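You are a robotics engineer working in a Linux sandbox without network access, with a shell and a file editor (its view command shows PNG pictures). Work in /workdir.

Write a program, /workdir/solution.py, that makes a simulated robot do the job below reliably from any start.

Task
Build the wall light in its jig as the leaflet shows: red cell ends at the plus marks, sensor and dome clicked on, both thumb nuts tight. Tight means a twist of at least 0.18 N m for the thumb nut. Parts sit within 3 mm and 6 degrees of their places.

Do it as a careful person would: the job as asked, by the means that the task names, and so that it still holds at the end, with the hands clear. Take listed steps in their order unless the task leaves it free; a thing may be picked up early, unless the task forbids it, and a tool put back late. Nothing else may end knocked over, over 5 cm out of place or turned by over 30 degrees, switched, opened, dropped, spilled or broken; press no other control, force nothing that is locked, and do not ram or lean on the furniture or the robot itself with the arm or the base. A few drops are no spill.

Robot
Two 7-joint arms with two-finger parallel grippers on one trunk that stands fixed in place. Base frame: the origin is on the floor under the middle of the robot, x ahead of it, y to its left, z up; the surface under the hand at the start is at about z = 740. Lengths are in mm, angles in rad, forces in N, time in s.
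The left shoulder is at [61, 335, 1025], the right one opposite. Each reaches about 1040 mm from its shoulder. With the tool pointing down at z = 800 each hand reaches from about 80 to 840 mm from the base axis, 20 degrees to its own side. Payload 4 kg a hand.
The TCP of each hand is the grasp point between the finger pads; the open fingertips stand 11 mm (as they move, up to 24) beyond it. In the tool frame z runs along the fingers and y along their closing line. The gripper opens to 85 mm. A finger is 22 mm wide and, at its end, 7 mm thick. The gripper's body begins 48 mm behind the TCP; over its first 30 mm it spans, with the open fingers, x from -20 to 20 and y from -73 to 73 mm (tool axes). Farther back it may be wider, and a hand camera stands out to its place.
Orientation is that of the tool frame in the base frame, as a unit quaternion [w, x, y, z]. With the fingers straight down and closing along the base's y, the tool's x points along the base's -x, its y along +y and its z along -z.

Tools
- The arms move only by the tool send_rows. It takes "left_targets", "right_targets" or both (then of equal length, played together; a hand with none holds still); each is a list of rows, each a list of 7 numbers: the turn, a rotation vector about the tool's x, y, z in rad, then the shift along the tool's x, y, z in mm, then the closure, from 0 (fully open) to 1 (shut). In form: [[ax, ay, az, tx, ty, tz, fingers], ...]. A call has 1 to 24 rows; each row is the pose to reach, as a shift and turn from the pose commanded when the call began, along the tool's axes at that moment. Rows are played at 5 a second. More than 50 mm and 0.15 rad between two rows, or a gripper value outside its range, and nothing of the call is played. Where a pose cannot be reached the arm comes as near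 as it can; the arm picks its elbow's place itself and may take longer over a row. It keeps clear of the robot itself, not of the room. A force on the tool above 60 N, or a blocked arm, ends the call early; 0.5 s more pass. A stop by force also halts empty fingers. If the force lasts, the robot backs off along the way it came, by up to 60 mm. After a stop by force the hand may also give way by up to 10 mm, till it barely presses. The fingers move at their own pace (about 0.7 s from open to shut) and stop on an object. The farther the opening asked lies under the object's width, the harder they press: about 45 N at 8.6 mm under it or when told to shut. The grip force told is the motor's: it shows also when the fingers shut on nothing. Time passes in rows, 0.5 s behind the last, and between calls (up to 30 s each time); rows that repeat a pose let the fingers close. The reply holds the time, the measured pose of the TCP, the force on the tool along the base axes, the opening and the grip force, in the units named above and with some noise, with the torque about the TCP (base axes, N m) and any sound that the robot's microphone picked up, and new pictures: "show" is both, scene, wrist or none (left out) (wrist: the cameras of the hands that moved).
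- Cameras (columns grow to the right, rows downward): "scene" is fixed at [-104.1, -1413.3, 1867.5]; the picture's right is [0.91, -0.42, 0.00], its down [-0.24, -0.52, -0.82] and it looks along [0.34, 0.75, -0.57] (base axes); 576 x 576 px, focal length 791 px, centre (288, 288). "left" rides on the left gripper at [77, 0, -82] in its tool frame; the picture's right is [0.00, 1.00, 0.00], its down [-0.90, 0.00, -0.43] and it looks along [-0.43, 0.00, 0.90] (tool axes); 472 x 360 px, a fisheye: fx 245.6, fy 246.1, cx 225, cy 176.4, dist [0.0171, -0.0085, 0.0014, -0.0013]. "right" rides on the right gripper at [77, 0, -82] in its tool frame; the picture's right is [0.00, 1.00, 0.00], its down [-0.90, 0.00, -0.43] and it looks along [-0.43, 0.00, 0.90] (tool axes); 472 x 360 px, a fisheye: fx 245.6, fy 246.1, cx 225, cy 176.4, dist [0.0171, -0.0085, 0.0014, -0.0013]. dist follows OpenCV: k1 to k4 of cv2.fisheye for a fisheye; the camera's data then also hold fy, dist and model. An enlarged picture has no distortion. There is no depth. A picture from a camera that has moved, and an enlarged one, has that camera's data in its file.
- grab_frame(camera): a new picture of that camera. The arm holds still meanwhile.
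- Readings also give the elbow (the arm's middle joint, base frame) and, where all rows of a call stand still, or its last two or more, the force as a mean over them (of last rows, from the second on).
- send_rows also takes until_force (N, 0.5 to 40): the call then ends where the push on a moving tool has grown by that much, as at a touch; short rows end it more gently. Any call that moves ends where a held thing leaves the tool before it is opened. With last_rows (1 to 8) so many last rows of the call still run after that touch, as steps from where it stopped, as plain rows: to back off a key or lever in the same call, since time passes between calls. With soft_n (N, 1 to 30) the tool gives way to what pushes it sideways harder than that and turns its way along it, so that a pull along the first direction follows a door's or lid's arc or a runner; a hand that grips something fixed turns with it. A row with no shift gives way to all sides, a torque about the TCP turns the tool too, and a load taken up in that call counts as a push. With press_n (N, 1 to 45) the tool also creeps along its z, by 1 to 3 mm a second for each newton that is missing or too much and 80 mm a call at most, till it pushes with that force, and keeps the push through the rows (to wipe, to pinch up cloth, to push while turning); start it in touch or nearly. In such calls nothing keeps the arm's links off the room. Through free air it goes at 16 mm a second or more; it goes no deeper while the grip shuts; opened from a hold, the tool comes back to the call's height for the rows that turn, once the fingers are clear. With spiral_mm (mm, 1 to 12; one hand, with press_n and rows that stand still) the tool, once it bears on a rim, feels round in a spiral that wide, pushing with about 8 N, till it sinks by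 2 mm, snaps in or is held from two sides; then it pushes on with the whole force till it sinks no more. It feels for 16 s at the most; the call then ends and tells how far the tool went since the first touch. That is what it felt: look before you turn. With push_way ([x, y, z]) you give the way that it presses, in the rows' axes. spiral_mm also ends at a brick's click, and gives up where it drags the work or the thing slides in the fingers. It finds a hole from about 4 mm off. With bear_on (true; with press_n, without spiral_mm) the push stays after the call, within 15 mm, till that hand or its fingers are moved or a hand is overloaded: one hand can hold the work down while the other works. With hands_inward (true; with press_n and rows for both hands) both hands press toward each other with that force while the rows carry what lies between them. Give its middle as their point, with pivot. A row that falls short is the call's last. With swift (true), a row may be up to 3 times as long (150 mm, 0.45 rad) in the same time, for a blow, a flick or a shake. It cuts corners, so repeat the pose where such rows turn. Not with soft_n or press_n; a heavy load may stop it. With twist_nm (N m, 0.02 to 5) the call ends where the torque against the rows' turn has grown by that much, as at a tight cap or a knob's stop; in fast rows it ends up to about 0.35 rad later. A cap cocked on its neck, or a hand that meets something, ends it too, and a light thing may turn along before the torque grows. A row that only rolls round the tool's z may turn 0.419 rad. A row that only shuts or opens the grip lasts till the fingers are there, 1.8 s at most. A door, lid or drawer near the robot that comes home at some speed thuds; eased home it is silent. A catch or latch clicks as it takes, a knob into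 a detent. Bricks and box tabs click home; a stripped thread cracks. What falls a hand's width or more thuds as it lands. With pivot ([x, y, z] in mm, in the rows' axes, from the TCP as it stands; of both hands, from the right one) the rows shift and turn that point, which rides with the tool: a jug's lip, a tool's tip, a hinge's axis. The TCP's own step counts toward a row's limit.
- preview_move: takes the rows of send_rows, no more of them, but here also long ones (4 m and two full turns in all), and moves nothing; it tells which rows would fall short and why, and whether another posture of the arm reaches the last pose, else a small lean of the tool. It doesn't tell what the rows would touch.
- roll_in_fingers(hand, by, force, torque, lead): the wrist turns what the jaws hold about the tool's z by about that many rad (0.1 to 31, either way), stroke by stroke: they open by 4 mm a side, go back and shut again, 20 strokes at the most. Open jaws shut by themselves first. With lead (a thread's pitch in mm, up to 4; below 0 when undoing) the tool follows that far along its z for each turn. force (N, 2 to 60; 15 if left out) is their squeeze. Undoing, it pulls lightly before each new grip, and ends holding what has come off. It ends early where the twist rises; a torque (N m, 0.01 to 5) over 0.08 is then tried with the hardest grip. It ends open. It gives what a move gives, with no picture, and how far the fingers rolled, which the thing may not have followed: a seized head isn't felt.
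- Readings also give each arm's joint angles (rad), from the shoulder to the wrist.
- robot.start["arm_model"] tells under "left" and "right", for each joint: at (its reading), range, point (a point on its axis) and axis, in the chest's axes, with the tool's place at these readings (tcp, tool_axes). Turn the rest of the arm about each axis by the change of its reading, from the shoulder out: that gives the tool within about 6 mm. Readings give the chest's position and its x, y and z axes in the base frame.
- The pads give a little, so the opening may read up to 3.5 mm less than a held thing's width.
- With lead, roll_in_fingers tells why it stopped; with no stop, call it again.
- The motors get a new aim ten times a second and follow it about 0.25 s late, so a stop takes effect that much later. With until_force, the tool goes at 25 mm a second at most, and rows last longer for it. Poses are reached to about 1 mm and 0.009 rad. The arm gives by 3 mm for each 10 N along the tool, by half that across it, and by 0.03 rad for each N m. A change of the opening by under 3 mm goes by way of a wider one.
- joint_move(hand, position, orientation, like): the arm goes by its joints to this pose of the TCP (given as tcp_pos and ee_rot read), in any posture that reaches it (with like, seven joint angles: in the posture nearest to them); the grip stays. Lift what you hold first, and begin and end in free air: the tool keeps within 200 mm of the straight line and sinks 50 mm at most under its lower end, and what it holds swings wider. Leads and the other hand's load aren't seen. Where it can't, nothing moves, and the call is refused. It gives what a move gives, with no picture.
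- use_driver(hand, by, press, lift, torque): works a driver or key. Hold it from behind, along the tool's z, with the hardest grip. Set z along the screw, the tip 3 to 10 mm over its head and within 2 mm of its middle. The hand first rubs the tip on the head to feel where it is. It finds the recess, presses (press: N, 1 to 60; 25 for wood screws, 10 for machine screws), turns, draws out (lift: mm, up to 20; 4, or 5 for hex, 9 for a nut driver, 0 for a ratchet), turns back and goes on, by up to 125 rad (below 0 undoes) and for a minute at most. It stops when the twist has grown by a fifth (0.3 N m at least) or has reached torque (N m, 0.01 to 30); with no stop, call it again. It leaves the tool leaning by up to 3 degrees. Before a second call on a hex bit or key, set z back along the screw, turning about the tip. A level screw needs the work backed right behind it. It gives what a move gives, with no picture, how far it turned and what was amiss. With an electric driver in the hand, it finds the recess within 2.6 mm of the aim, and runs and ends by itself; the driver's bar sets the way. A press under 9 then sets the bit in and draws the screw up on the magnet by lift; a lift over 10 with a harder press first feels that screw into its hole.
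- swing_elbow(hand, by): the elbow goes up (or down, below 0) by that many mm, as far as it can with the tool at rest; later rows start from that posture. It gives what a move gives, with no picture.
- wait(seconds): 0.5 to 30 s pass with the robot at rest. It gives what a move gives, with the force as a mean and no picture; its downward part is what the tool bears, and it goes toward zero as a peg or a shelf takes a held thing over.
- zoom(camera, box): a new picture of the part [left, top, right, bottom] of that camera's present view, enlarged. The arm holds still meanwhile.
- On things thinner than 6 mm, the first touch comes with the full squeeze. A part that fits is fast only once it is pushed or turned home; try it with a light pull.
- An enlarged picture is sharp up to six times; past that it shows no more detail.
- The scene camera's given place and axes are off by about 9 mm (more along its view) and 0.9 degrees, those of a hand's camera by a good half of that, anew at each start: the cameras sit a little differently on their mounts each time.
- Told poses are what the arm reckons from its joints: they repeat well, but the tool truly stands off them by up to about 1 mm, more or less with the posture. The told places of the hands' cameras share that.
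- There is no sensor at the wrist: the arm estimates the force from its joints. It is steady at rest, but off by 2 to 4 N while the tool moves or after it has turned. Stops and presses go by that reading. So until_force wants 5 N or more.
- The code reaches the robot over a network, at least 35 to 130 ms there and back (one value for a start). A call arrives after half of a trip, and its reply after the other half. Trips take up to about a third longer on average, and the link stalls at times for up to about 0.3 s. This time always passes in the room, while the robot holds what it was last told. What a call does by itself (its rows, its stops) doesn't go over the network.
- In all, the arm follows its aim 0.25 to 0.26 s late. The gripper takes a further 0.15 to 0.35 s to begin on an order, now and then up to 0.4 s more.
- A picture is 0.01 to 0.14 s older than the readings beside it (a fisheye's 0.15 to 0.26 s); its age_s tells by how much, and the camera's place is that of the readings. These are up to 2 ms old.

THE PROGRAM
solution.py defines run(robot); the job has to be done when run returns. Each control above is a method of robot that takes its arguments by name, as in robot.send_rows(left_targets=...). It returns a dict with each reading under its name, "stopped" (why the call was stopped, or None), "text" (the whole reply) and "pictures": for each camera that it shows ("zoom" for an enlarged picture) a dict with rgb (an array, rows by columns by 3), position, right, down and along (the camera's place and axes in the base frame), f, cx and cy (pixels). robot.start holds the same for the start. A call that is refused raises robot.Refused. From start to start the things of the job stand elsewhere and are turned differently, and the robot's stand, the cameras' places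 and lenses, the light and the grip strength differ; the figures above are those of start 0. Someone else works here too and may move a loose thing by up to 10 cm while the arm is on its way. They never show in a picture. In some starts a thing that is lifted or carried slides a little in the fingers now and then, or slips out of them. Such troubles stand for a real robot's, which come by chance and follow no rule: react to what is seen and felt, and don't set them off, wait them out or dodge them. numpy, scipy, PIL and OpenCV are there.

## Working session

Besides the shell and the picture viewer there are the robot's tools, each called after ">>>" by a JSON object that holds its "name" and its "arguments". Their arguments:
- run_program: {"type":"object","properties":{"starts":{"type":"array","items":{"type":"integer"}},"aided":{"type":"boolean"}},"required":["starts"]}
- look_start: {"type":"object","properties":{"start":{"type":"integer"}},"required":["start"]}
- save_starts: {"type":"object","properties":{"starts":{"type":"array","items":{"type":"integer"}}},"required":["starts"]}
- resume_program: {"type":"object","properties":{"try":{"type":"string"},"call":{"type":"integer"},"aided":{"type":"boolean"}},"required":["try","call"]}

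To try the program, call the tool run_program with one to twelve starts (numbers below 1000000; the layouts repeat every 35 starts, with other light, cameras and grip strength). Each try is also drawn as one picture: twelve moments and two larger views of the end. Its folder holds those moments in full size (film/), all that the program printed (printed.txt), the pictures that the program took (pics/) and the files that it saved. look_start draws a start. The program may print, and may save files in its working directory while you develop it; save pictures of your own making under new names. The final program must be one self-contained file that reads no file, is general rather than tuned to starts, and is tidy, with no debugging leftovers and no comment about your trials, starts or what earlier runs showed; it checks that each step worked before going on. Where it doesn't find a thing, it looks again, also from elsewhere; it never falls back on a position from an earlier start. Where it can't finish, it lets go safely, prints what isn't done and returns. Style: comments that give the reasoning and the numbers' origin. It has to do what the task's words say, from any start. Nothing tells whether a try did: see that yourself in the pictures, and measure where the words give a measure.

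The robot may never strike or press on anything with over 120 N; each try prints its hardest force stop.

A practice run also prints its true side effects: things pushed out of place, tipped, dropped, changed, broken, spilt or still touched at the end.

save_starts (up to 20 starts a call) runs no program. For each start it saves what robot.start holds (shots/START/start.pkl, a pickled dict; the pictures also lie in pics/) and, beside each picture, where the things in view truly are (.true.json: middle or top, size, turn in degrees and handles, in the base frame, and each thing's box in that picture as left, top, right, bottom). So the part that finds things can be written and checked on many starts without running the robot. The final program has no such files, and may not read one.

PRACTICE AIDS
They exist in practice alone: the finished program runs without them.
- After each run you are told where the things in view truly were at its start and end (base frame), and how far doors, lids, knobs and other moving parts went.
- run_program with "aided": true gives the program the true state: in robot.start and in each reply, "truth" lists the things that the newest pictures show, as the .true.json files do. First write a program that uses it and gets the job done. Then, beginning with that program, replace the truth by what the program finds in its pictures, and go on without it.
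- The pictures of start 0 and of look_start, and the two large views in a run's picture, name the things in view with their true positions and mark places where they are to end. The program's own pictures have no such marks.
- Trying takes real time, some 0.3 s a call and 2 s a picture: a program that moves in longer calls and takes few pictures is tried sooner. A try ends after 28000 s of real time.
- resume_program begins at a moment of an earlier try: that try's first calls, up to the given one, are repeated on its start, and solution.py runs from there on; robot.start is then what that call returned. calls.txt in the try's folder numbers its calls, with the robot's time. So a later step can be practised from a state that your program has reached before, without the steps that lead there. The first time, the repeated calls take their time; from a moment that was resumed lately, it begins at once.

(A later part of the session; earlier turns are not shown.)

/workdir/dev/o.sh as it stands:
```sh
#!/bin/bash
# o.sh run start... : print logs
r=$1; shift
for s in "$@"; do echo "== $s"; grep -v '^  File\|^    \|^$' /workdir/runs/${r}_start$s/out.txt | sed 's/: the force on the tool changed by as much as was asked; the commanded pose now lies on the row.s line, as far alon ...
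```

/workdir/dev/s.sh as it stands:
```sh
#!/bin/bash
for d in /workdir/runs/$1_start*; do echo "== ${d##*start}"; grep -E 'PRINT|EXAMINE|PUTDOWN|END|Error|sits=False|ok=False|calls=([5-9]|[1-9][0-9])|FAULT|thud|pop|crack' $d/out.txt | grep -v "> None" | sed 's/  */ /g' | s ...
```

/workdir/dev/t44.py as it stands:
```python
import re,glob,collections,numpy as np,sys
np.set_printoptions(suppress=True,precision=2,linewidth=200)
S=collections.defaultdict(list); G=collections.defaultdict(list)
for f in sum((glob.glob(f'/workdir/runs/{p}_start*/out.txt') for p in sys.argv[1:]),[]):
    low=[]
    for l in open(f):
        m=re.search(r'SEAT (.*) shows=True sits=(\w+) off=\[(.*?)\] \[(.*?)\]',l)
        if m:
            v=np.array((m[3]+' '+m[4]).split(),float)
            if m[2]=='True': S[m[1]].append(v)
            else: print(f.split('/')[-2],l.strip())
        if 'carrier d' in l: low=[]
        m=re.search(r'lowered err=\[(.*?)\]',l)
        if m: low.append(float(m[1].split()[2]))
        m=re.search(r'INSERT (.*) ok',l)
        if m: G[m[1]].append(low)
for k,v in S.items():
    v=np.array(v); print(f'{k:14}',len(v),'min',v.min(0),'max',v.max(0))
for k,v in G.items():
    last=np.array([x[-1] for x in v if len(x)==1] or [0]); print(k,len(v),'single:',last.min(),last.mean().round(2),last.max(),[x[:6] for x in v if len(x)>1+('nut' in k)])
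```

>>> {"name": "run_program", "arguments": {"starts": [112,113,114,115,116,117,118,119,120,121,122,123]}}

```text
start 112: the program ran to its end; ended at 910 s after 303 calls; force stops 0; side effects: none; picture: runs/051_start112/film.png
truly, at the start (base frame, mm): back case middle [623.0, 182.0, 771.0], turned -86.0 degrees; light hood middle [624.0, -220.0, 761.0], turned -100.0 degrees; lamp strip middle [715.0, 90.0, 755.0], turned -90.0 degrees; lithium cell middle [343.0, 167.0, 749.0], turned 62.0 degrees; lithium cell middle [427.0, 248.0, 749.0], turned 179.0 degrees; lithium cell middle [339.0, 30.0, 749.0], turned -36.0 degrees; driver board middle [734.0, 295.0, 749.0], turned -100.0 degrees; reflector cup middle [370.0, 93.0, 748.0], turned 176.0 degrees; reflector cup middle [420.0, -62.0, 748.0], turned -134.0 degrees; reflector cup middle [330.0, -195.0, 748.0], turned -96.0 degrees; reflector cup middle [532.0, -328.0, 748.0], turned -99.0 degrees; reflector cup middle [455.0, -126.0, 748.0], turned -61.0 degrees; reflector cup middle [571.0, -431.0, 748.0], turned 71.0 degrees; triple lens middle [715.0, -163.0, 745.0], turned -86.0 degrees; triple lens middle [854.0, -316.0, 745.0], turned 132.0 degrees; sensor block middle [813.0, 352.0, 749.0], turned 68.0 degrees
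truly, at the end (base frame, mm): back case middle [533.0, -10.0, 777.0], turned -90.0 degrees; light hood middle [533.0, -10.0, 779.0], turned -90.0 degrees; lamp strip middle [533.0, -11.0, 774.0], turned -90.0 degrees; lithium cell middle [533.0, 72.0, 759.0], turned -90.0 degrees; lithium cell middle [533.0, 3.0, 759.0], turned -90.0 degrees; reflector cup middle [533.0, 23.0, 781.0], turned 111.0 degrees; reflector cup middle [533.0, -45.0, 781.0], turned -135.0 degrees; reflector cup middle [533.0, 85.0, 781.0], turned -67.0 degrees; triple lens middle [533.0, -75.0, 786.0], turned -90.0 degrees; thumb nut middle [532.0, -137.0, 803.0], turned -29.0 degrees; plug block middle [593.0, -620.0, 750.0], turned -90.0 degrees; lower shell middle [513.0, -691.0, 751.0], turned -90.0 degrees; torch battery middle [598.0, -690.0, 752.0], turned -90.0 degrees

start 113: the program ran to its end; ended at 880 s after 284 calls; force stops 0; side effects: none; picture: runs/051_start113/film.png
truly, at the start (base frame, mm): back case middle [687.0, 241.0, 771.0], turned -85.0 degrees; light hood middle [675.0, -80.0, 761.0], turned -95.0 degrees; lamp strip middle [765.0, 140.0, 755.0], turned -90.0 degrees; lithium cell middle [427.0, 322.0, 749.0], turned -83.0 degrees; lithium cell middle [558.0, 314.0, 753.0], turned 0.0 degrees; lithium cell middle [588.0, 234.0, 749.0], turned -3.0 degrees; driver board middle [689.0, 504.0, 749.0], turned -105.0 degrees; reflector cup middle [476.0, 79.0, 748.0], turned 34.0 degrees; reflector cup middle [497.0, -336.0, 748.0], turned -124.0 degrees; reflector cup middle [462.0, -31.0, 748.0], turned -169.0 degrees; reflector cup middle [749.0, -151.0, 748.0], turned -127.0 degrees; reflector cup middle [728.0, -280.0,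 748.0], turned -160.0 degrees; reflector cup middle [754.0, -209.0, 748.0], turned -62.0 degrees; triple lens middle [781.0, -65.0, 745.0], turned -92.0 degrees; triple lens middle [503.0, -188.0, 745.0], turned 24.0 degrees; sensor block middle [619.0, 440.0, 749.0], turned 40.0 degrees
truly, at the end (base frame, mm): back case middle [582.0, 40.0, 777.0], turned -90.0 degrees; light hood middle [583.0, 40.0, 779.0], turned -90.0 degrees; lamp strip middle [582.0, 40.0, 774.0], turned -90.0 degrees; lithium cell middle [582.0, -16.0, 759.0], turned -90.0 degrees; lithium cell middle [582.0, 53.0, 759.0], turned -90.0 degrees; lithium cell middle [582.0, 123.0, 759.0], turned -90.0 degrees; reflector cup middle [582.0, 136.0, 781.0], turned 35.0 degrees; triple lens middle [583.0, -24.0, 786.0], turned -90.0 degrees; thumb nut middle [582.0, -87.0, 803.0], turned 136.0 degrees; thumb nut middle [582.0, 167.0, 803.0], turned 14.0 degrees; lower shell middle [563.0, -641.0, 751.0], turned -90.0 degrees; plug block middle [643.0, -570.0, 750.0], turned -90.0 degrees; torch battery middle [648.0, -640.0, 752.0], turned -90.0 degrees

start 114: the program ran to its end; ended at 882 s after 301 calls; force stops 0; side effects: none; picture: runs/051_start114/film.png
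truly, at the start (base frame, mm): back case middle [811.0, 326.0, 771.0], turned 0.0 degrees; light hood middle [381.0, 81.0, 761.0], turned -99.0 degrees; lamp strip middle [717.0, 127.0, 755.0], turned -90.0 degrees; lithium cell middle [299.0, 345.0, 749.0], turned -166.0 degrees; lithium cell middle [448.0, 316.0, 752.0], turned 165.0 degrees; lithium cell middle [500.0, 231.0, 751.0], turned 145.0 degrees; driver board middle [775.0, 431.0, 749.0], turned -78.0 degrees; reflector cup middle [806.0, -274.0, 748.0], turned -56.0 degrees; reflector cup middle [532.0, -169.0, 748.0], turned -68.0 degrees; reflector cup middle [346.0, -151.0, 748.0], turned 150.0 degrees; reflector cup middle [440.0, -177.0, 748.0], turned 5.0 degrees; reflector cup middle [647.0, 66.0, 748.0], turned 14.0 degrees; reflector cup middle [695.0, -314.0, 748.0], turned 94.0 degrees; triple lens middle [645.0, -168.0, 745.0], turned 25.0 degrees; triple lens middle [506.0, -315.0, 745.0], turned -157.0 degrees; sensor block middle [577.0, 338.0, 749.0], turned 152.0 degrees
truly, at the end (base frame, mm): back case middle [533.0, 40.0, 777.0], turned -90.0 degrees; light hood middle [534.0, 40.0, 779.0], turned -90.0 degrees; lamp strip middle [534.0, 40.0, 774.0], turned -90.0 degrees; lithium cell middle [533.0, 54.0, 759.0], turned -90.0 degrees; lithium cell middle [534.0, -15.0, 759.0], turned -90.0 degrees; lithium cell middle [533.0, 123.0, 759.0], turned -90.0 degrees; driver board middle [534.0, -64.0, 759.0], turned -90.0 degrees; reflector cup middle [533.0, 136.0, 781.0], turned 19.0 degrees; reflector cup middle [534.0, 6.0, 781.0], turned -66.0 degrees; reflector cup middle [533.0, 106.0, 781.0], turned 151.0 degrees; reflector cup middle [534.0, -25.0, 781.0], turned -54.0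 degrees; reflector cup middle [534.0, 74.0, 781.0], turned -36.0 degrees; reflector cup middle [534.0, -55.0, 781.0], turned 135.0 degrees; triple lens middle [535.0, -25.0, 786.0], turned 90.0 degrees; triple lens middle [533.0, 106.0, 786.0], turned -89.0 degrees; sensor block middle [534.0, 40.0, 782.0], turned -179.0 degrees

start 115: the program ran to its end; ended at 838 s after 292 calls; force stops 0; side effects: none; picture: runs/051_start115/film.png
truly, at the start (base frame, mm): back case middle [639.0, 122.0, 771.0], turned -89.0 degrees; light hood middle [622.0, -201.0, 761.0], turned -94.0 degrees; lamp strip middle [715.0, 40.0, 755.0], turned -90.0 degrees; lithium cell middle [471.0, 310.0, 749.0], turned -165.0 degrees; lithium cell middle [298.0, 137.0, 749.0], turned -55.0 degrees; lithium cell middle [591.0, 154.0, 749.0], turned -72.0 degrees; driver board middle [817.0, 284.0, 749.0], turned -165.0 degrees; reflector cup middle [374.0, -192.0, 748.0], turned 55.0 degrees; reflector cup middle [371.0, -23.0, 748.0], turned 8.0 degrees; reflector cup middle [427.0, -253.0, 748.0], turned 166.0 degrees; reflector cup middle [428.0, -86.0, 748.0], turned -88.0 degrees; reflector cup middle [490.0, -370.0, 748.0], turned -132.0 degrees; reflector cup middle [375.0, -338.0, 748.0], turned 75.0 degrees; triple lens middle [714.0, -179.0, 745.0], turned -95.0 degrees; triple lens middle [758.0, -331.0, 745.0], turned 101.0 degrees; sensor block middle [433.0, 49.0, 749.0], turned 169.0 degrees
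truly, at the end (base frame, mm): back case middle [533.0, -60.0, 777.0], turned -90.0 degrees; light hood middle [533.0, -59.0, 779.0], turned -90.0 degrees; lamp strip middle [533.0, -60.0, 774.0], turned -90.0 degrees; lithium cell middle [532.0, 23.0, 759.0], turned -90.0 degrees; lithium cell middle [533.0, -46.0, 759.0], turned -90.0 degrees; lithium cell middle [533.0, -115.0, 759.0], turned -90.0 degrees; reflector cup middle [532.0, 5.0, 781.0], turned 55.0 degrees; reflector cup middle [533.0, -26.0, 781.0], turned 8.0 degrees; reflector cup middle [533.0, -124.0, 781.0], turned -56.0 degrees; reflector cup middle [533.0, -155.0, 781.0], turned -101.0 degrees; triple lens middle [533.0, -124.0, 786.0], turned -90.0 degrees; triple lens middle [532.0, 5.0, 786.0], turned 90.0 degrees; sensor block middle [533.0, -60.0, 782.0], turned 180.0 degrees; sensor dome middle [533.0, -59.0, 805.0], turned 146.0 degrees; thumb nut middle [532.0, 67.0, 803.0], turned 29.0 degrees; thumb nut middle [533.0, -187.0, 803.0], turned -28.0 degrees

start 116: the program ran to its end; ended at 834 s after 285 calls; force stops 0; side effects: none; picture: runs/051_start116/film.png
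truly, at the start (base frame, mm): back case middle [634.0, 151.0, 771.0], turned -84.0 degrees; light hood middle [629.0, -203.0, 761.0], turned -95.0 degrees; lamp strip middle [715.0, 90.0, 755.0], turned -90.0 degrees; lithium cell middle [508.0, 312.0, 753.0], turned 0.0 degrees; lithium cell middle [311.0, 213.0, 749.0], turned 154.0 degrees; lithium cell middle [388.0, 90.0, 749.0], turned 175.0 degrees; driver board middle [455.0, 422.0, 749.0], turned 152.0 degrees; reflector cup middle [357.0, -108.0, 748.0], turned -60.0 degrees; reflector cup middle [495.0, -343.0, 748.0], turned -16.0 degrees; reflector cup middle [416.0, -51.0, 748.0], turned 91.0 degrees; reflector cup middle [556.0, -485.0, 748.0], turned 69.0 degrees; reflector cup middle [604.0, -410.0, 748.0], turned 16.0 degrees; reflector cup middle [453.0, -223.0, 748.0], turned -68.0 degrees; triple lens middle [721.0, -156.0, 745.0], turned -103.0 degrees; triple lens middle [758.0, -351.0, 745.0], turned 4.0 degrees; sensor block middle [322.0, 332.0, 749.0], turned -171.0 degrees
truly, at the end (base frame, mm): back case middle [532.0, -9.0, 777.0], turned -90.0 degrees; light hood middle [533.0, -9.0, 779.0], turned -90.0 degrees; lamp strip middle [532.0, -10.0, 774.0], turned -90.0 degrees; lithium cell middle [533.0, 4.0, 759.0], turned -90.0 degrees; lithium cell middle [532.0, 73.0, 759.0], turned -90.0 degrees; lithium cell middle [533.0, -65.0, 759.0], turned -90.0 degrees; reflector cup middle [532.0, 86.0, 781.0], turned -60.0 degrees; reflector cup middle [532.0, 24.0, 781.0], turned -16.0 degrees; reflector cup middle [532.0, 55.0, 781.0], turned 91.0 degrees; triple lens middle [533.0, -74.0, 786.0], turned -90.0 degrees; thumb nut middle [533.0, -136.0, 803.0], turned 22.0 degrees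; plug block middle [593.0, -620.0, 750.0], turned -90.0 degrees; lower shell middle [513.0, -691.0, 751.0], turned -90.0 degrees; torch battery middle [598.0, -690.0, 752.0], turned -90.0 degrees

start 117: the program ran to its end; ended at 842 s after 275 calls; force stops 0; side effects: none; picture: runs/051_start117/film.png
truly, at the start (base frame, mm): back case middle [688.0, 268.0, 771.0], turned -92.0 degrees; light hood middle [683.0, -75.0, 761.0], turned -90.0 degrees; lamp strip middle [765.0, 190.0, 755.0], turned -90.0 degrees; lithium cell middle [470.0, 433.0, 749.0], turned 95.0 degrees; lithium cell middle [620.0, 331.0, 749.0], turned -84.0 degrees; lithium cell middle [386.0, 205.0, 749.0], turned -158.0 degrees; driver board middle [456.0, 166.0, 749.0], turned -152.0 degrees; reflector cup middle [488.0, -67.0, 748.0], turned 129.0 degrees; reflector cup middle [503.0, 89.0, 748.0], turned -118.0 degrees; reflector cup middle [417.0, 67.0, 748.0], turned -74.0 degrees; reflector cup middle [599.0, -212.0, 748.0], turned 122.0 degrees; reflector cup middle [628.0, -327.0, 748.0], turned 165.0 degrees; reflector cup middle [548.0, -325.0, 748.0], turned 25.0 degrees; triple lens middle [769.0, -15.0, 745.0], turned 39.0 degrees; triple lens middle [779.0, -138.0, 745.0], turned 111.0 degrees; sensor block middle [605.0, 441.0, 749.0], turned 41.0 degrees
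truly, at the end (base frame, mm): back case middle [583.0, 89.0, 777.0], turned -90.0 degrees; light hood middle [582.0, 89.0, 779.0], turned -90.0 degrees; lamp strip middle [582.0, 89.0, 774.0], turned -90.0 degrees; lithium cell middle [582.0, 172.0, 759.0], turned -90.0 degrees; lithium cell middle [583.0, 103.0, 759.0], turned -90.0 degrees; reflector cup middle [582.0, 154.0, 781.0], turned -117.0 degrees; reflector cup middle [582.0, 123.0, 781.0], turned -134.0 degrees; triple lens middle [583.0, 24.0, 786.0], turned 90.0 degrees; thumb nut middle [583.0, -38.0, 803.0], turned -1.0 degrees; lower shell middle [563.0, -591.0, 751.0], turned -90.0 degrees; plug block middle [643.0, -520.0, 750.0], turned -90.0 degrees; torch battery middle [648.0, -590.0, 752.0], turned -90.0 degrees

start 118: the program ran to its end; ended at 916 s after 295 calls; force stops 0; side effects: none; picture: runs/051_start118/film.png
truly, at the start (base frame, mm): back case middle [675.0, 263.0, 771.0], turned -91.0 degrees; light hood middle [685.0, -37.0, 761.0], turned -92.0 degrees; lamp strip middle [765.0, 190.0, 755.0], turned -90.0 degrees; lithium cell middle [504.0, 500.0, 749.0], turned -97.0 degrees; lithium cell middle [454.0, 269.0, 749.0], turned 28.0 degrees; lithium cell middle [558.0, 316.0, 753.0], turned 0.0 degrees; driver board middle [797.0, 426.0, 749.0], turned -75.0 degrees; reflector cup middle [625.0, -239.0, 748.0], turned 106.0 degrees; reflector cup middle [719.0, -214.0, 748.0], turned -95.0 degrees; reflector cup middle [557.0, -111.0, 748.0], turned 163.0 degrees; reflector cup middle [478.0, -41.0, 748.0], turned 65.0 degrees; reflector cup middle [516.0, -292.0, 748.0], turned -1.0 degrees; reflector cup middle [478.0, -210.0, 748.0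], turned 62.0 degrees; triple lens middle [773.0, -21.0, 745.0], turned 109.0 degrees; triple lens middle [796.0, -226.0, 745.0], turned 40.0 degrees; sensor block middle [621.0, 566.0, 749.0], turned -66.0 degrees
truly, at the end (base frame, mm): back case middle [583.0, 91.0, 777.0], turned -90.0 degrees; light hood middle [583.0, 90.0, 779.0], turned -90.0 degrees; lamp strip middle [583.0, 91.0, 774.0], turned -90.0 degrees; lithium cell middle [583.0, 35.0, 759.0], turned -90.0 degrees; lithium cell middle [583.0, 174.0, 759.0], turned -90.0 degrees; lithium cell middle [582.0, 105.0, 759.0], turned -90.0 degrees; driver board middle [583.0, -14.0, 759.0], turned -90.0 degrees; triple lens middle [584.0, 26.0, 786.0], turned 90.0 degrees; triple lens middle [583.0, 156.0, 786.0], turned 90.0 degrees; sensor dome middle [583.0, 90.0, 805.0], turned -80.0 degrees; thumb nut middle [584.0, 218.0, 803.0], turned 23.0 degrees; thumb nut middle [582.0, -36.0, 803.0], turned 60.0 degrees; lower shell middle [563.0, -591.0, 751.0], turned -90.0 degrees; plug block middle [643.0, -520.0, 750.0], turned -90.0 degrees; torch battery middle [648.0, -590.0, 752.0], turned -90.0 degrees

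start 119: the program ran to its end; ended at 826 s after 282 calls; force stops 0; side effects: none; picture: runs/051_start119/film.png
truly, at the start (base frame, mm): back case middle [633.0, 325.0, 771.0], turned -93.0 degrees; light hood middle [624.0, -134.0, 761.0], turned -93.0 degrees; lamp strip middle [715.0, 140.0, 755.0], turned -90.0 degrees; lithium cell middle [509.0, 487.0, 749.0], turned -167.0 degrees; lithium cell middle [508.0, 314.0, 753.0], turned 0.0 degrees; lithium cell middle [378.0, 265.0, 749.0], turned -59.0 degrees; driver board middle [705.0, 394.0, 749.0], turned -50.0 degrees; reflector cup middle [593.0, -306.0, 748.0], turned -77.0 degrees; reflector cup middle [707.0, -386.0, 748.0], turned 66.0 degrees; reflector cup middle [537.0, -215.0, 748.0], turned 134.0 degrees; reflector cup middle [443.0, -322.0, 748.0], turned -126.0 degrees; reflector cup middle [413.0, 63.0, 748.0], turned -44.0 degrees; reflector cup middle [766.0, -346.0, 748.0], turned 106.0 degrees; triple lens middle [620.0, 96.0, 745.0], turned 11.0 degrees; triple lens middle [411.0, -110.0, 745.0], turned -124.0 degrees; sensor block middle [705.0, 325.0, 749.0], turned -98.0 degrees
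truly, at the end (base frame, mm): back case middle [533.0, 41.0, 777.0], turned -90.0 degrees; light hood middle [534.0, 41.0, 779.0], turned -90.0 degrees; lamp strip middle [533.0, 40.0, 774.0], turned -90.0 degrees; lithium cell middle [533.0, -15.0, 759.0], turned -90.0 degrees; lithium cell middle [533.0, 55.0, 759.0], turned -90.0 degrees; lithium cell middle [534.0, 123.0, 759.0], turned -90.0 degrees; driver board middle [532.0, -65.0, 759.0], turned -90.0 degrees; reflector cup middle [533.0, 137.0, 781.0], turned -44.0 degrees; triple lens middle [533.0, 105.0, 786.0], turned 90.0 degrees; triple lens middle [533.0, -25.0, 786.0], turned -90.0 degrees; sensor block middle [533.0, 40.0, 782.0], turned -90.0 degrees; sensor dome middle [534.0, 41.0, 805.0], turned -90.0 degrees; thumb nut middle [532.0, -86.0, 803.0], turned -38.0 degrees; thumb nut middle [534.0, 168.0, 803.0], turned -46.0 degrees; plug block middle [593.0, -570.0, 750.0], turned -90.0 degrees; lower shell middle [513.0, -641.0, 751.0], turned -90.0 degrees

start 120: the program ran to its end; ended at 895 s after 300 calls; force stops 0; side effects: none; picture: runs/051_start120/film.png
truly, at the start (base frame, mm): back case middle [678.0, 293.0, 771.0], turned -87.0 degrees; light hood middle [684.0, -85.0, 761.0], turned -91.0 degrees; lamp strip middle [765.0, 190.0, 755.0], turned -90.0 degrees; lithium cell middle [608.0, 446.0, 749.0], turned 94.0 degrees; lithium cell middle [392.0, 280.0, 749.0], turned -2.0 degrees; lithium cell middle [558.0, 316.0, 753.0], turned 0.0 degrees; driver board middle [379.0, 329.0, 749.0], turned -59.0 degrees; reflector cup middle [759.0, -32.0, 748.0], turned 158.0 degrees; reflector cup middle [362.0, 6.0, 748.0], turned -176.0 degrees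; reflector cup middle [762.0, -309.0, 748.0], turned -104.0 degrees; reflector cup middle [711.0, -402.0, 748.0], turned -84.0 degrees; reflector cup middle [396.0, -91.0, 748.0], turned -43.0 degrees; reflector cup middle [496.0, -120.0, 748.0], turned 122.0 degrees; triple lens middle [448.0, 23.0, 745.0], turned -159.0 degrees; triple lens middle [682.0, -302.0, 745.0], turned 0.0 degrees; sensor block middle [850.0, 413.0, 749.0], turned -158.0 degrees
truly, at the end (base frame, mm): back case middle [582.0, 91.0, 777.0], turned -90.0 degrees; light hood middle [583.0, 90.0, 779.0], turned -90.0 degrees; lamp strip middle [582.0, 91.0, 774.0], turned -90.0 degrees; lithium cell middle [583.0, 173.0, 759.0], turned -90.0 degrees; lithium cell middle [582.0, 104.0, 759.0], turned -90.0 degrees; lithium cell middle [583.0, 35.0, 759.0], turned -90.0 degrees; reflector cup middle [581.0, 187.0, 781.0], turned 99.0 degrees; reflector cup middle [582.0, 125.0, 781.0], turned 124.0 degrees; reflector cup middle [583.0, -5.0, 781.0], turned 2.0 degrees; triple lens middle [581.0, 156.0, 786.0], turned -90.0 degrees; triple lens middle [583.0, 26.0, 786.0], turned -90.0 degrees; thumb nut middle [582.0, -36.0, 803.0], turned -107.0 degrees; lower shell middle [563.0, -591.0, 751.0], turned -90.0 degrees; plug block middle [643.0, -520.0, 750.0], turned -90.0 degrees; torch battery middle [648.0, -590.0, 752.0], turned -90.0 degrees

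start 121: the program ran to its end; ended at 884 s after 285 calls; force stops 0; side effects: none; picture: runs/051_start121/film.png
truly, at the start (base frame, mm): back case middle [646.0, 240.0, 771.0], turned -88.0 degrees; light hood middle [633.0, -125.0, 761.0], turned -90.0 degrees; lamp strip middle [715.0, 140.0, 755.0], turned -90.0 degrees; lithium cell middle [459.0, 456.0, 749.0], turned 161.0 degrees; lithium cell middle [390.0, 185.0, 749.0], turned 69.0 degrees; lithium cell middle [472.0, 212.0, 749.0], turned 47.0 degrees; driver board middle [675.0, 499.0, 749.0], turned 21.0 degrees; reflector cup middle [465.0, -370.0, 748.0], turned 142.0 degrees; reflector cup middle [810.0, -275.0, 748.0], turned -163.0 degrees; reflector cup middle [705.0, -231.0, 748.0], turned -179.0 degrees; reflector cup middle [411.0, 16.0, 748.0], turned 12.0 degrees; reflector cup middle [461.0, -176.0, 748.0], turned -148.0 degrees; reflector cup middle [648.0, -304.0, 748.0], turned -32.0 degrees; triple lens middle [709.0, -94.0, 745.0], turned -100.0 degrees; triple lens middle [640.0, -430.0, 745.0], turned 96.0 degrees; sensor block middle [448.0, 129.0, 749.0], turned -137.0 degrees
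truly, at the end (base frame, mm): back case middle [533.0, 40.0, 777.0], turned -90.0 degrees; light hood middle [533.0, 40.0, 779.0], turned -90.0 degrees; lamp strip middle [532.0, 39.0, 774.0], turned -90.0 degrees; lithium cell middle [532.0, 53.0, 759.0], turned -90.0 degrees; lithium cell middle [532.0, 122.0, 759.0], turned -90.0 degrees; reflector cup middle [531.0, 104.0, 781.0], turned -62.0 degrees; triple lens middle [531.0, 105.0, 786.0], turned -89.0 degrees; triple lens middle [533.0, -25.0, 786.0], turned 90.0 degrees; sensor block middle [532.0, 39.0, 782.0], turned -180.0 degrees; thumb nut middle [532.0, 167.0, 803.0], turned -119.0 degrees; thumb nut middle [533.0, -87.0, 803.0], turned -119.0 degrees; plug block middle [593.0, -570.0, 750.0], turned -90.0 degrees; lower shell middle [513.0, -641.0, 751.0], turned -90.0 degrees; torch battery middle [598.0, -640.0, 752.0], turned -90.0 degrees

start 122: the program ran to its end; ended at 947 s after 300 calls; force stops 0; side effects: none; picture: runs/051_start122/film.png
truly, at the start (base frame, mm): back case middle [633.0, 245.0, 771.0], turned -90.0 degrees; light hood middle [630.0, -56.0, 761.0], turned -91.0 degrees; lamp strip middle [715.0, 190.0, 755.0], turned -90.0 degrees; lithium cell middle [473.0, 515.0, 749.0], turned -61.0 degrees; lithium cell middle [508.0, 364.0, 753.0], turned 0.0 degrees; lithium cell middle [525.0, 266.0, 749.0], turned -177.0 degrees; driver board middle [437.0, 245.0, 749.0], turned -31.0 degrees; reflector cup middle [745.0, -311.0, 748.0], turned 21.0 degrees; reflector cup middle [495.0, -277.0, 748.0], turned 136.0 degrees; reflector cup middle [410.0, 108.0, 748.0], turned 142.0 degrees; reflector cup middle [769.0, -188.0, 748.0],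 turned -36.0 degrees; reflector cup middle [555.0, -158.0, 748.0], turned 162.0 degrees; reflector cup middle [416.0, -8.0, 748.0], turned 27.0 degrees; triple lens middle [726.0, -67.0, 745.0], turned 148.0 degrees; triple lens middle [396.0, -194.0, 745.0], turned -102.0 degrees; sensor block middle [538.0, 498.0, 749.0], turned -147.0 degrees
truly, at the end (base frame, mm): back case middle [533.0, 90.0, 777.0], turned -90.0 degrees; light hood middle [534.0, 90.0, 779.0], turned -90.0 degrees; triple lens middle [534.0, 155.0, 786.0], turned 90.0 degrees; triple lens middle [535.0, 25.0, 786.0], turned -90.0 degrees; sensor dome middle [534.0, 90.0, 805.0], turned -38.0 degrees; thumb nut middle [533.0, 217.0, 803.0], turned 123.0 degrees; thumb nut middle [534.0, -37.0, 803.0], turned -90.0 degrees; lower shell middle [513.0, -591.0, 751.0], turned -90.0 degrees; plug block middle [593.0, -520.0, 750.0], turned -90.0 degrees; torch battery middle [598.0, -590.0, 752.0], turned -90.0 degrees; lamp board middle [653.0, -770.0, 758.0], turned -90.0 degrees

start 123: the program ran to its end; ended at 923 s after 313 calls; force stops 0; side effects: none; picture: runs/051_start123/film.png
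truly, at the start (base frame, mm): back case middle [861.0, 332.0, 771.0], turned 75.0 degrees; light hood middle [739.0, -208.0, 761.0], turned -94.0 degrees; lamp strip middle [815.0, 40.0, 755.0], turned -90.0 degrees; lithium cell middle [459.0, 275.0, 749.0], turned -132.0 degrees; lithium cell middle [739.0, 94.0, 749.0], turned 40.0 degrees; lithium cell middle [514.0, 68.0, 749.0], turned -64.0 degrees; driver board middle [569.0, 321.0, 749.0], turned 47.0 degrees; reflector cup middle [507.0, -36.0, 748.0], turned -117.0 degrees; reflector cup middle [555.0, -336.0, 748.0], turned 111.0 degrees; reflector cup middle [601.0, -553.0, 748.0], turned -12.0 degrees; reflector cup middle [745.0, -388.0, 748.0], turned 103.0 degrees; reflector cup middle [511.0, -86.0, 748.0], turned 170.0 degrees; reflector cup middle [879.0, -391.0, 748.0], turned -123.0 degrees; triple lens middle [635.0, -303.0, 745.0], turned 138.0 degrees; triple lens middle [456.0, -151.0, 745.0], turned -3.0 degrees; sensor block middle [728.0, 268.0, 749.0], turned -31.0 degrees
truly, at the end (base frame, mm): back case middle [634.0, -60.0, 777.0], turned -90.0 degrees; light hood middle [634.0, -60.0, 779.0], turned -90.0 degrees; lamp strip middle [634.0, -60.0, 774.0], turned -90.0 degrees; lithium cell middle [634.0, -47.0, 759.0], turned -90.0 degrees; lithium cell middle [634.0, -115.0, 759.0], turned -90.0 degrees; reflector cup middle [633.0, -26.0, 781.0], turned 111.0 degrees; reflector cup middle [635.0, -125.0, 781.0], turned 105.0 degrees; triple lens middle [633.0, 5.0, 786.0], turned 90.0 degrees; triple lens middle [634.0, -125.0, 786.0], turned -89.0 degrees; sensor block middle [634.0, -60.0, 782.0], turned 0.0 degrees; thumb nut middle [634.0, 67.0, 803.0], turned -106.0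 degrees; thumb nut middle [634.0, -187.0, 803.0], turned 23.0 degrees; lower shell middle [613.0, -741.0, 751.0], turned -90.0 degrees; plug block middle [693.0, -670.0, 750.0], turned -90.0 degrees
```

```bash
cd /workdir/dev; ./s.sh 051; tail -n 30 ../runs/051_start112/printed.txt | cut -c1-600; ls ../runs/051_start112
```

```text
== 112
[23 50] PRINT Trying again: the driver board is not where it was seen.
[32 64] EXAMINE#0 v19 driver board [769. 383. 749.] -> [769.3 383.6 749. ] tilt=0 m=1.64 cpu=19
[37 91] PUTDOWN [ 340. -100. 740.]
[297 900] PRINT The wall light is built.
[303 910] END real 2088 cpu 61
== 113
[231 392] PUTDOWN [470. 0. 740.]
[258 635] PUTDOWN [470. 0. 740.]
[282 876] PRINT The wall light is built.
[284 880] END real 2052 cpu 43
== 114
[26 54] PUTDOWN [ 430. -100. 740.]
[134 236] PRINT Trying again: the reflector cup is not where it was seen.
[144 249] EXAMINE#0 v51 reflector cup [ 488. -211. 748.] -> [ 488.8 -211.5 748. ] tilt=0 m=1.36 cpu=2
[300 878] PRINT The wall light is built.
[301 882] END real 1905 cpu 42
== 115
[26 54] PUTDOWN [390. 150. 740.]
[226 370] INSERT hood ok=True calls=6
[257 421] INSERT thumb nut ok=True calls=5
[279 637] INSERT thumb nut ok=True calls=7
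[286 828] PRINT The wall light is built.
[292 838] END real 2003 cpu 38
== 116
[252 417] INSERT thumb nut ok=True calls=5
[277 822] PRINT The wall light is built.
[285 834] END real 1896 cpu 35
== 117
[87 150] INSERT lamp strip ok=True calls=6
[273 838] PRINT The wall light is built.
[275 842] END real 1989 cpu 37
== 118
[25 48] PUTDOWN [460. 50. 740.]
[214 370] PRINT Trying again: the hood is not where it was seen.
[222 380] EXAMINE#0 v82 hood [ 738. -114. 760.] -> [ 738.4 -114.2 760.4] tilt=0 m=1.45 cpu=35
[268 492] INSERT thumb nut ok=True calls=5
[293 911] PRINT The wall light is built.
[295 916] END real 2095 cpu 75
== 119
[281 822] PRINT The wall light is built.
[282 826] END real 1974 cpu 35
== 120
[277 661] PUTDOWN [470. 0. 740.]
[298 891] PRINT The wall light is built.
[300 895] END real 1905 cpu 37
== 121
[283 880] PRINT The wall light is built.
[285 884] END real 1950 cpu 39
== 122
[260 654] PUTDOWN [420. 0. 740.]
[278 826] PRINT Trying again: the nut did not come tight: the grip shut on nothing.
[288 839] EXAMINE#0 v98 thumb nut [533. 217. 795.] -> [531.7 217.3 803.4] tilt=3 m=1.00 cpu=4
[299 944] PRINT The wall light is built.
[300 947] END real 2185 cpu 46
== 123
[13 32] PUTDOWN [390. 60. 740.]
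[36 73] PRINT Trying again: the driver board is not where it was seen.
[47 89] EXAMINE#0 v22 driver board [577. 397. 748.] -> [577.4 396.6 749. ] tilt=0 m=1.61 cpu=18
[55 119] PUTDOWN [440. 20. 740.]
[284 499] INSERT thumb nut ok=True calls=5
[312 920] PRINT The wall light is built.
[313 923] END real 1989 cpu 59
calls.txt
film
film.png
log.pkl
out.txt
pics
printed.txt
solution.py
```

```bash
cd /workdir/dev; python t44.py 051 2>&1 | tail -40
```

```text
back case      12 min [-0.4  -0.48  0.02 -7.   -1.   -2.  ] max [0.4  0.5  1.06 3.   7.   3.  ]
driver board   12 min [-0.88 -0.39 -0.88 -5.   -6.   -3.  ] max [ 1.07  0.54  0.61  9.    3.   14.  ]
cell           36 min [-0.45 -0.57 -0.19  0.   -6.   -3.  ] max [0.45 0.47 0.4  0.   3.   7.  ]
lamp strip     12 min [-1.05 -0.31 -0.48 -1.   -6.   -2.  ] max [0.43 0.62 0.31 2.   7.   3.  ]
sensor         12 min [ -0.19  -0.68   0.18  -7.   -25.    -6.  ] max [0.25 0.07 0.78 4.   6.   7.  ]
reflector cup  72 min [-1.11 -0.55 -0.54 -7.   -4.    0.  ] max [ 0.69  0.64  1.2  11.   15.    0.  ]
lens           26 min [ -1.05  -1.18  -0.97 -17.   -13.   -12.  ] max [ 1.59  1.5   0.8  11.    8.    4.  ]
hood           12 min [-0.69 -0.81 -0.64 -5.   -2.   -6.  ] max [1.79 0.74 0.15 6.   4.   3.  ]
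dome           12 min [  0.06  -0.15   0.04  -9.   -11.     0.  ] max [0.65 0.23 1.3  2.   0.   0.  ]
thumb nut      24 min [ -0.67  -0.89  -0.27 -11.    -9.     0.  ] max [0.96 0.92 0.64 9.   5.   0.  ]
back case 12 single: -0.2 0.22 0.8 []
driver board 12 single: -0.2 0.03 0.4 []
cell 36 single: -0.6 0.41 1.3 []
lamp strip 12 single: 0.3 0.36 0.5 [[10.0, 0.8], [11.1, 10.2, 0.5], [11.3, 0.4], [19.4, 0.1], [21.8, 0.3], [21.6, 0.0], [11.1, -0.3]]
sensor 12 single: -0.2 0.54 0.8 []
reflector cup 72 single: -0.6 0.4 1.3 []
lens 24 single: -0.8 0.36 1.0 []
hood 12 single: -0.1 0.17 0.7 [[15.0, 15.0, 0.0]]
dome 12 single: -1.5 -0.46 1.5 []
thumb nut 24 single: 0 0.0 0 [[4.8, 4.8, -0.4], [12.6, 5.1, 5.1], [10.4, 3.7, 3.7], [10.5, 3.4, 3.3], [11.5, 11.6, 4.3, 4.3], [10.4, 5.1, 5.1]]
```

```bash
cd /workdir/dev; cat r.sh; ./r.sh 051 122 255 300 | cut -c1-260
```

```text
#!/bin/bash
./o.sh $1 $2 | awk -F'[][ ]' -v a=$3 -v b=$4 '$2>=a && $2<=b' | grep -v "TOUCH$" | sed 's/; the commanded pose.*//; s/  */ /g; s/reflector //; s/lamp strip/strip/; s/back case/case/; s/thumb //' | cut -c1-190
[256 649] PICK nut [841. 366. 748.] tilt=0 left cost=9.2 open=35 lean=[ -0. -29. 0.] yaw=-15
[257 649] fit#93 v90 nut m=0.50 d=[-0.28 -0.66 -0.59] [0 0 0] z=739.4
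[258 653] lowered err=[-0.2 -0.3 -0.5] [ 1 4 -1] F=[0.1 0.1 0.6]
[260 654] fit#94 v91 nut m=0.55 d=[ 0.32 -0.27 -0.28] [ 1 0 252] z=739.7
[260 654] gripped w=25.1 dheld=[ 0.37 -0.17 0.36] [ 4 4 254] F=[ 0.4 0.2 -0.8]
[260 654] PUTDOWN [420. 0. 740.]
[263 667] elbow [ 50. -39. 1227.1] -> [ 146.9 21. 1295.9]
[264 669] lowered err=[ 0.5 -0.2 0.7] [-3 3 3] F=[-0.1 -0.1 1.7]
[266 672] STEP 18 nut
[267 675] PICK nut [420. 0. 748.] tilt=0 left cost=0.9 open=43 lean=[-0. -0. 0.] yaw=45
[268 675] fit#95 v92 nut m=0.60 d=[-0.55 -0.7 -0.4 ] [0 0 0] z=739.6
[269 678] lowered err=[ 0.2 -0.3 -0.6] [0 0 0] F=[ 1.8 -1. 0.6]
[271 680] fit#96 v93 nut m=0.28 d=[-0.62 0.01 -0.03] [-5 0 0] z=740.0
[271 680] gripped w=25.7 dheld=[-0.55 0.01 0.56] [-5 0 0] F=[ 1.5 -0.7 0.7]
[273 684] fit#97 v94 nut m=0.37 d=[ 0.03 -0.01 -0.01] [-2 0 0] z=827.0
[273 684] fit#98 v94 nut m=0.54 d=[ 0.5 -0.6 0.59] [-47 3 0] z=827.6
[273 684] hold d=[ 0.5 -0.6 0.59] [-47 3 0]
[273 684] reg v94 err=[-0.1 -0.3 -0.3] 2 m=0.48
[273 684] carrier d=[-0.02 -0.02 0. ] [ 0 0 -1] m=0.72
[275 688] lowered err=[0.4 0.1 4.8] [-4 2 1] F=[ 0. -1.4 2. ]
[276 690] lowered err=[0.3 0.1 4.8] [-4 2 1] F=[ 0.1 -0.1 0.6]
[276 690] INSERT nut ok=True calls=3
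[277 756] > roll_in_fingers {'hand': 'left', 'by': 31, 'torque': 0.21, 'lead': 0.8} fingers rolled: 17.104 / strokes: 6
[277 756] rolled d=[ 2.7 -0.3 3.8] F=[-2. -3.9 -7.6] T=[1.1, -0.67, -0.73]
[278 826] > roll_in_fingers {'hand': 'left', 'by': 31, 'torque': 0.21, 'lead': 0.8} fingers rolled: 10.996 / strokes: 5 / stopped: the grip shut on nothing
[278 826] rolled d=[-0.5 0. 5.3] F=[ 0.1 -1. -1.8] T=[0.26, -0.09, -0.13]
[278 826] PRINT Trying again: the nut did not come tight: the grip shut on nothing.
[288 839] EXAMINE#0 v98 nut [533. 217. 795.] -> [531.7 217.3 803.4] tilt=3 m=1.00 cpu=4
[288 839] STEP 18 nut
[289 846] PICK nut [532. 217. 803.] tilt=3 left cost=0.5 open=43 lean=[-0. -0. 0.] yaw=26
[290 846] fit#99 v99 nut m=0.57 d=[ 0.44 -0.74 -0.09] [-16 -23 1] z=795.7
[291 849] lowered err=[ 0.2 -0. -0.4] [0 1 3] F=[-0.5 -1.5 0.5]
[293 851] fit#100 v100 nut m=0.41 d=[ 0.68 -0.08 0.13] [-1 -1 0] z=795.9
[293 851] gripped w=25.7 dheld=[ 0.35 -0.09 0.11] [-1 -1 -3] F=[-0.6 -0.8 0.4]
[294 870] > roll_in_fingers {'hand': 'left', 'by': -3.141592653589793} fingers rolled: -3.142 / strokes: 3
[294 870] rolled d=[ 0.5 -0.1 1.1] F=[-0.3 -1.2 -0.8] T=[0.25, -0.03, -0.07]
[295 929] > roll_in_fingers {'hand': 'left', 'by': 31, 'torque': 0.21, 'lead': 0.8} fingers rolled: 12.933 / strokes: 6 / stopped: the twist at the wrist rose to the torque asked for
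[295 929] rolled d=[ 0. -0.6 -1.2] F=[-1.6 -0.9 -3.8] T=[0.34, -0.51, -0.25]
[296 941] > roll_in_fingers {'hand': 'left', 'by': 0.4, 'torque': 0.3} fingers rolled: 0.017 / strokes: 2 / stopped: the twist at the wrist rose to the torque asked for
[296 941] rolled d=[-0.2 -0.2 0.2] F=[-1.1 -1.8 -3.5] T=[0.45, -0.36, -0.18]
[299 944] reg v101 err=[ 0.5 -0.1 -0.2] 2 m=0.61
[299 944] carrier d=[-0.44 0.05 0. ] [ 0 0 -2] m=0.77
[299 944] fit#101 v101 nut m=0.51 d=[ 0.52 -0.72 -0.13] [5 1 0] z=794.7
[299 944] SEAT nut shows=True sits=True off=[ 0.96 -0.78 -0.13] [5 1 0]
[299 944] PRINT The wall light is built.
[300 947] END real 2185 cpu 46
```

```bash
cd /workdir; cat src/05_arm.py
```

```text
# -------------------------------------------------------------------------------------------- arms

class Failed(Exception):
    """A move didn't work out, and is worth another try; the message says what was seen or felt."""


class Stuck(Exception):
    """The job can't go on."""


DOWN = pose(turn=(np.pi, 0, 0))  # fingers down, the camera toward +x
UPPER_ARM, FOREARM, HAND = 420.8, 314.4, 309.5  # between the joints of robot.start["arm_model"]
ELBOW_ROOM = 470  # to either side; the bench's side wall may be as near as 570
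HUNTING = np.diag([0.5, 0.5, 0.6, 0.002, 0.002, 0.004]) ** 2  # how the tool strays about its aim


def hand_pose(position, yaw, lean=(0, 0, 0)):
    return pose(position, lean) @ flat(yaw=yaw) @ DOWN


def lean_and_yaw(hand):
    lean = swing(-UP, hand[:3, 2])
    return lean, yaw_of(pose(turn=-lean) @ hand)


def plumb(start, z, step=28):
    """Poses straight up or down to a height."""
    rise = z - start[2, 3]
    return [raised(start, height) for height in np.linspace(0, rise, int(np.ceil(abs(rise) / step)) + 1)[1:]]


class Link:
    """Calls the robot and listens to every reply: a part snaps as it clicks on, and pops as it comes off."""

    def __init__(self, robot):
        self.robot, self.clicks = robot, 0

    def __call__(self, control, **arguments):
        try:
            reply = getattr(self.robot, control)(**arguments)
        except self.robot.Refused as refusal:
            raise Failed(f'{control} was refused: {refusal}') from refusal
        for sound in re.findall('snap|pop', str(reply.get('heard'))):
            self.clicks = max(self.clicks + (1 if sound == 'snap' else -1), 0)
        return reply


class Arm:
    """One arm with its gripper and camera. `pose` is the measured pose and `aim` the commanded one;
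    `load` is the thing in its fingers and `held` that thing's pose in the tool frame."""

    def __init__(self, call, start, side):
        self.call, self.side = call, side
        self.sign = 1 if side == 'left' else -1
        self.shoulder = np.add(start['chest position'], start['arm_model'][side]['point'][1])
        self.note(start)
        self.aim, self.doubt, self.asked = self.pose, HUNTING.copy(), min(self.width, 85)
        self.load, self.held, self.shunned = None, None, []
        picture = start['pictures'].get(side) or call('grab_frame', camera=side)['pictures'][side]
        axes = Rotation.from_matrix(np.array([picture['right'], picture['down'], picture['along']]).T)
        self.mount = inv(self.pose) @ pose(picture['position'], axes.as_matrix())
        self.first_view = self.view(picture)

    def note(self, reply):
        def read(name):
            return np.array(reply[f'{self.side}_{name}'], float)
        self.pose = pose(read('tcp_pos'), Rotation.from_quat(np.roll(read('ee_rot'), -1)).as_matrix())
        self.width, self.squeeze, self.force = float(read('width')), float(read('grip_force')), read('contact_force')
        self.joints, self.elbow = read('joint angles'), read('elbow')
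        return reply

    def view(self, picture):
        return View(picture, self.pose, self.width, self.mount)

    def frame(self):
        return self.view(self.call('grab_frame', camera=self.side)['pictures'][self.side])

    def zoom(self, points, margin):
        """A close-up that holds the points with so many mm round them, as far as the camera sees them."""
        seen = apply(inv(self.pose @ self.mount), points)
        seen = seen[norm(seen, axis=1) < norm(seen, axis=1).min() + 45]  # of a long part, the near end will do
        size = np.array(self.first_view.rgb.shape[1::-1])
        uv = np.clip(self.first_view.pixels(seen), 0, size)
        half = np.ptp(uv, axis=0).max() / 2 + margin * self.first_view.focal[0] / norm(seen.mean(0))
        half = int(np.clip(half, size[0] / 12, 140))  # past six times it shows no more
        middle = np.clip((uv.min(0) + uv.max(0)) / 2, half, size - half).astype(int)
        box = [*(middle - half).tolist(), *(middle + half).tolist()]
        return self.view(self.call('zoom', camera=self.side, box=box)['pictures']['zoom'])

    def bearing(self, hand):
        """The direction from the shoulder to the wrist. The last joint is at zero when the yaw equals it."""
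        wrist = apply(hand, (0, 0, -HAND)) - self.shoulder
        return np.arctan2(wrist[1], wrist[0])

    def twist(self, hand):
        return wrap(lean_and_yaw(hand)[1] - self.bearing(hand))

    def strain(self, hand):
        """How awkward a pose is with the elbow up: 0 if easy, a few near the arm's limits, else infinite.
        Poses near one that has given trouble count as awkward too."""
        stretch, twist = self.stretch(hand[:3, 3], hand[:3, 2]), abs(self.twist(hand))
        if stretch == np.inf or twist > 2.95 or hand[2, 2] > -0.7:
            return np.inf
        across = -self.sign * hand[1, 3] - 0.5 * (hand[0, 3] - 350)  # toward the other arm at rest
        return (stretch + 2 * ramp(twist, 2.3, 2.95) + 2 * ramp(across, -100, 160) + 40 * ramp(across, 160, 220)
                + 5 * sum(close(hand, other, 50, 0.25) for other in self.shunned))

    def stretch(self, places, pointing):
        """The part of the strain that is in shoulder, elbow and wrist, for a tool at these places."""
        wrist = places - HAND * pointing - self.shoulder
        span, elbow = norm(wrist, axis=-1), self.highest_elbow(wrist)
        forearm, forward = unit(wrist - elbow), (elbow[..., :2] * unit(wrist[..., :2])).sum(-1)
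        bend = np.arccos(forearm @ pointing)
        onward = unit(forearm * (forearm * elbow).sum(-1, keepdims=True) - elbow) @ pointing  # bent the way the elbow is
        # A straight wrist or an upright upper arm is singular.
        possible = (span > 280) & (span < UPPER_ARM + FOREARM - 7) & (onward > 0.2) & (bend < 1.98) & (forward > 50)
        return np.where(possible, 3 * ramp(span, 700, 728) + 2 * ramp(bend, 1.8, 1.98) + 2 * ramp(onward, 0.43, 0.2)
                        + 4 * ramp(forward, 130, 50), np.inf)

    @staticmethod
    def highest_elbow(wrist):
        along, span = unit(wrist), norm(wrist, axis=-1, keepdims=True)
        out = np.minimum((UPPER_ARM ** 2 - FOREARM ** 2 + span ** 2) / (2 * span), UPPER_ARM)
        return out * along + np.sqrt(UPPER_ARM ** 2 - out ** 2) * unit(UP - along[..., 2:] * along)

    def rows(self, poses):
        steps = [inv(self.aim) @ at for at in poses]
        return [[*turn_of(step).tolist(), *step[:3, 3].tolist(), float(1 - self.asked / 85)] for step in steps]

    def follow(self, reply, goal, unsure=0.0):
        """Rows count from the commanded pose, which no reading tells. It is kept by dead reckoning and drawn
        toward the readings by a Kalman filter; `unsure` is how far, in mm, the call may have shifted it."""
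        self.note(reply)
        back = inv(goal) @ self.aim
        carry = np.kron(np.eye(2), back[:3, :3])
        carry[:3, 3:] = np.cross(back[:3, 3], back[:3, :3], axis=0)
        off = inv(goal) @ self.pose
        off = np.r_[off[:3, 3], turn_of(off)]
        surprise = np.where(off ** 2 > 16 * np.diag(HUNTING), 4 * abs(off), 0)
        doubt = carry @ self.doubt @ carry.T + np.diag(surprise + np.repeat([0.05 + unsure, 0.0002], 3)) ** 2
        gain = doubt @ inv(doubt + HUNTING * (9 if unsure else 1))
        self.aim, self.doubt = goal @ nudge(gain @ off), doubt - gain @ doubt
        return reply

    def play(self, poses, **how):
        for k in range(0, len(poses), 24):
            part = poses[k:k + 24]
            reply = self.note(self.call('send_rows', **{f'{self.side}_targets': self.rows(part)}, **how))
            if "row's line" in reply['text']:  # a touch leaves the commanded pose on the line, as far as the tool got
                self.follow(reply, raised(part[-1], self.pose[2, 3] - part[-1][2, 3]))
            elif reply['stopped']:
                self.follow(reply, self.pose, 3.0)
            else:
                self.follow(reply, part[-1], 3.0 * ('short by' in reply['text']))
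            if reply['stopped'] or self.load and self.empty:
                break
        return reply

    @property
    def empty(self):
        return self.width < self.asked + 3 or self.squeeze < 3

    def turning_to(self, goal):
        """The angle from the aim to a goal, the way round that the last joint's range allows, and a function
        that gives the pose at a position with a share of that turn done."""
        (lean, yaw), (new_lean, new_yaw) = lean_and_yaw(self.aim), lean_and_yaw(goal)
        change = wrap(new_yaw - yaw)
        if not close(self.aim, goal, 100, 0.2):
            wound = self.bearing(self.aim) - self.sign * self.joints[6]
            change = self.bearing(goal) + self.twist(goal) - wound - wrap(yaw - wound)
        return (abs(change) + norm(new_lean - lean),
                lambda position, share: hand_pose(position, yaw + share * change, lean + share * (new_lean - lean)))

    def line(self, start, goal, step, turn):
        """Poses from a start, which is turned like the aim, to a goal, at most so far apart."""
        shift, (angle, turned) = goal[:3, 3] - start[:3, 3], self.turning_to(goal)
        count = int(max(norm(shift) / step, angle / turn)) + 1
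        return [turned(start[:3, 3] + u * shift, u) for u in np.arange(1, count + 1) / count]

    def move(self, goal):
        self.play(self.line(self.aim, goal, 25, 0.1))

    def go(self, poses, **how):
        """Follow a long way through free air, and see that the hand arrives."""
        goal, poses, stopped = poses[-1], poses + poses[-1:], None
        while poses and not stopped:
            # The elbow follows half of the hand's way, and swings by up to 125 mm for each radian that the hand turns.
            swung = 125 * self.sign * (self.twist(self.aim) - np.array([self.twist(at) for at in poses]))
            out = swung + self.sign * (self.elbow[1] + (np.array(poses)[:, 1, 3] - self.aim[1, 3]) / 2)
            count = 1 + np.argmax(np.r_[(swung > 60) & (out > ELBOW_ROOM), True])
            stopped, poses = self.play(poses[:count], **how)['stopped'], poses[count:]
            if self.load and self.empty:
                raise Failed(f'the {self.load.kind.name} left the fingers on the way')
            if not stopped:
                self.lift_elbow()
        if not stopped and not close(self.pose, goal, 6, 0.05) and close(self.pose, goal, 60, 1):
            self.move(goal)
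        if not close(self.pose, goal, 12, 0.1):
            self.shunned.append(goal)
            raise Failed(f"the {self.side} arm did not arrive: {stopped or 'it fell short'}")

    def lift_elbow(self, slack=160):
        """Turning the hand swings the elbow aside, toward the wall or the other arm: bring it back up."""
        top = self.shoulder + self.highest_elbow(apply(self.pose, (0, 0, -HAND)) - self.shoulder)
        if norm(top - self.elbow) > slack or abs(self.elbow[1]) > max(abs(top[1]) + 50, ELBOW_ROOM - 50):
            with contextlib.suppress(Failed):
                self.note(self.call('swing_elbow', hand=self.side, by=float(top[2] - self.elbow[2] - 3)))

    @property
    def tangled(self):
        """Shoulder and wrist can be bent either way for the same pose; bent backward, their other joints run out."""
        return min(self.joints[[1, 5]]) < 0 or max(abs(self.joints[[0, 2, 4]])) > 2.9

    def untangle(self, goal):
        self.note(self.call('joint_move', hand=self.side, position=goal[:3, 3].tolist(),
                            orientation=np.roll(Rotation.from_matrix(goal[:3, :3]).as_quat(), 1).tolist(),
                            like=[-0.8, 0.4, -0.6, 2, 0.3, 0.8, 0.3]))
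        self.aim, self.doubt = self.pose, 9 * HUNTING

    def lower(self, goal, force, past=0.0):
        """Go down to a pose, and so far past it, slowly at the end, till something resists. Gives the gap left."""
        start = self.aim[2, 3] - goal[2, 3]
        heights = np.r_[np.arange(start - 2, 6, -4.8), np.arange(min(start, 5), -past, -2.5), -past, -past]
        if not self.play([raised(goal, height) for height in heights], until_force=force)['stopped']:
            self.aim[2, 3] = goal[2, 3] - past  # in touch the arm gives, so the reading says nothing of the aim
        return self.pose[2, 3] - goal[2, 3]

    def set_opening(self, width):
        self.asked = float(np.clip(width, 0, 85))
        self.play([self.aim])

    def let_go(self):
        """Open just enough to clear the part, since its neighbours are near, and back off."""
        self.load = None
        self.set_opening(self.width + 5)
        rise = plumb(self.aim, self.pose[2, 3] + 45, 16)
        self.play(rise + rise[-1:])

    def roll(self, by, **how):
        """Turn the nut between the fingers; gives why it stopped, if it did."""
        reply = self.note(self.call('roll_in_fingers', hand=self.side, by=by, **how))
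        self.aim, self.doubt, self.asked = self.pose, 9 * HUNTING, min(self.width, 85)
        return reply['stopped'] or ''
```

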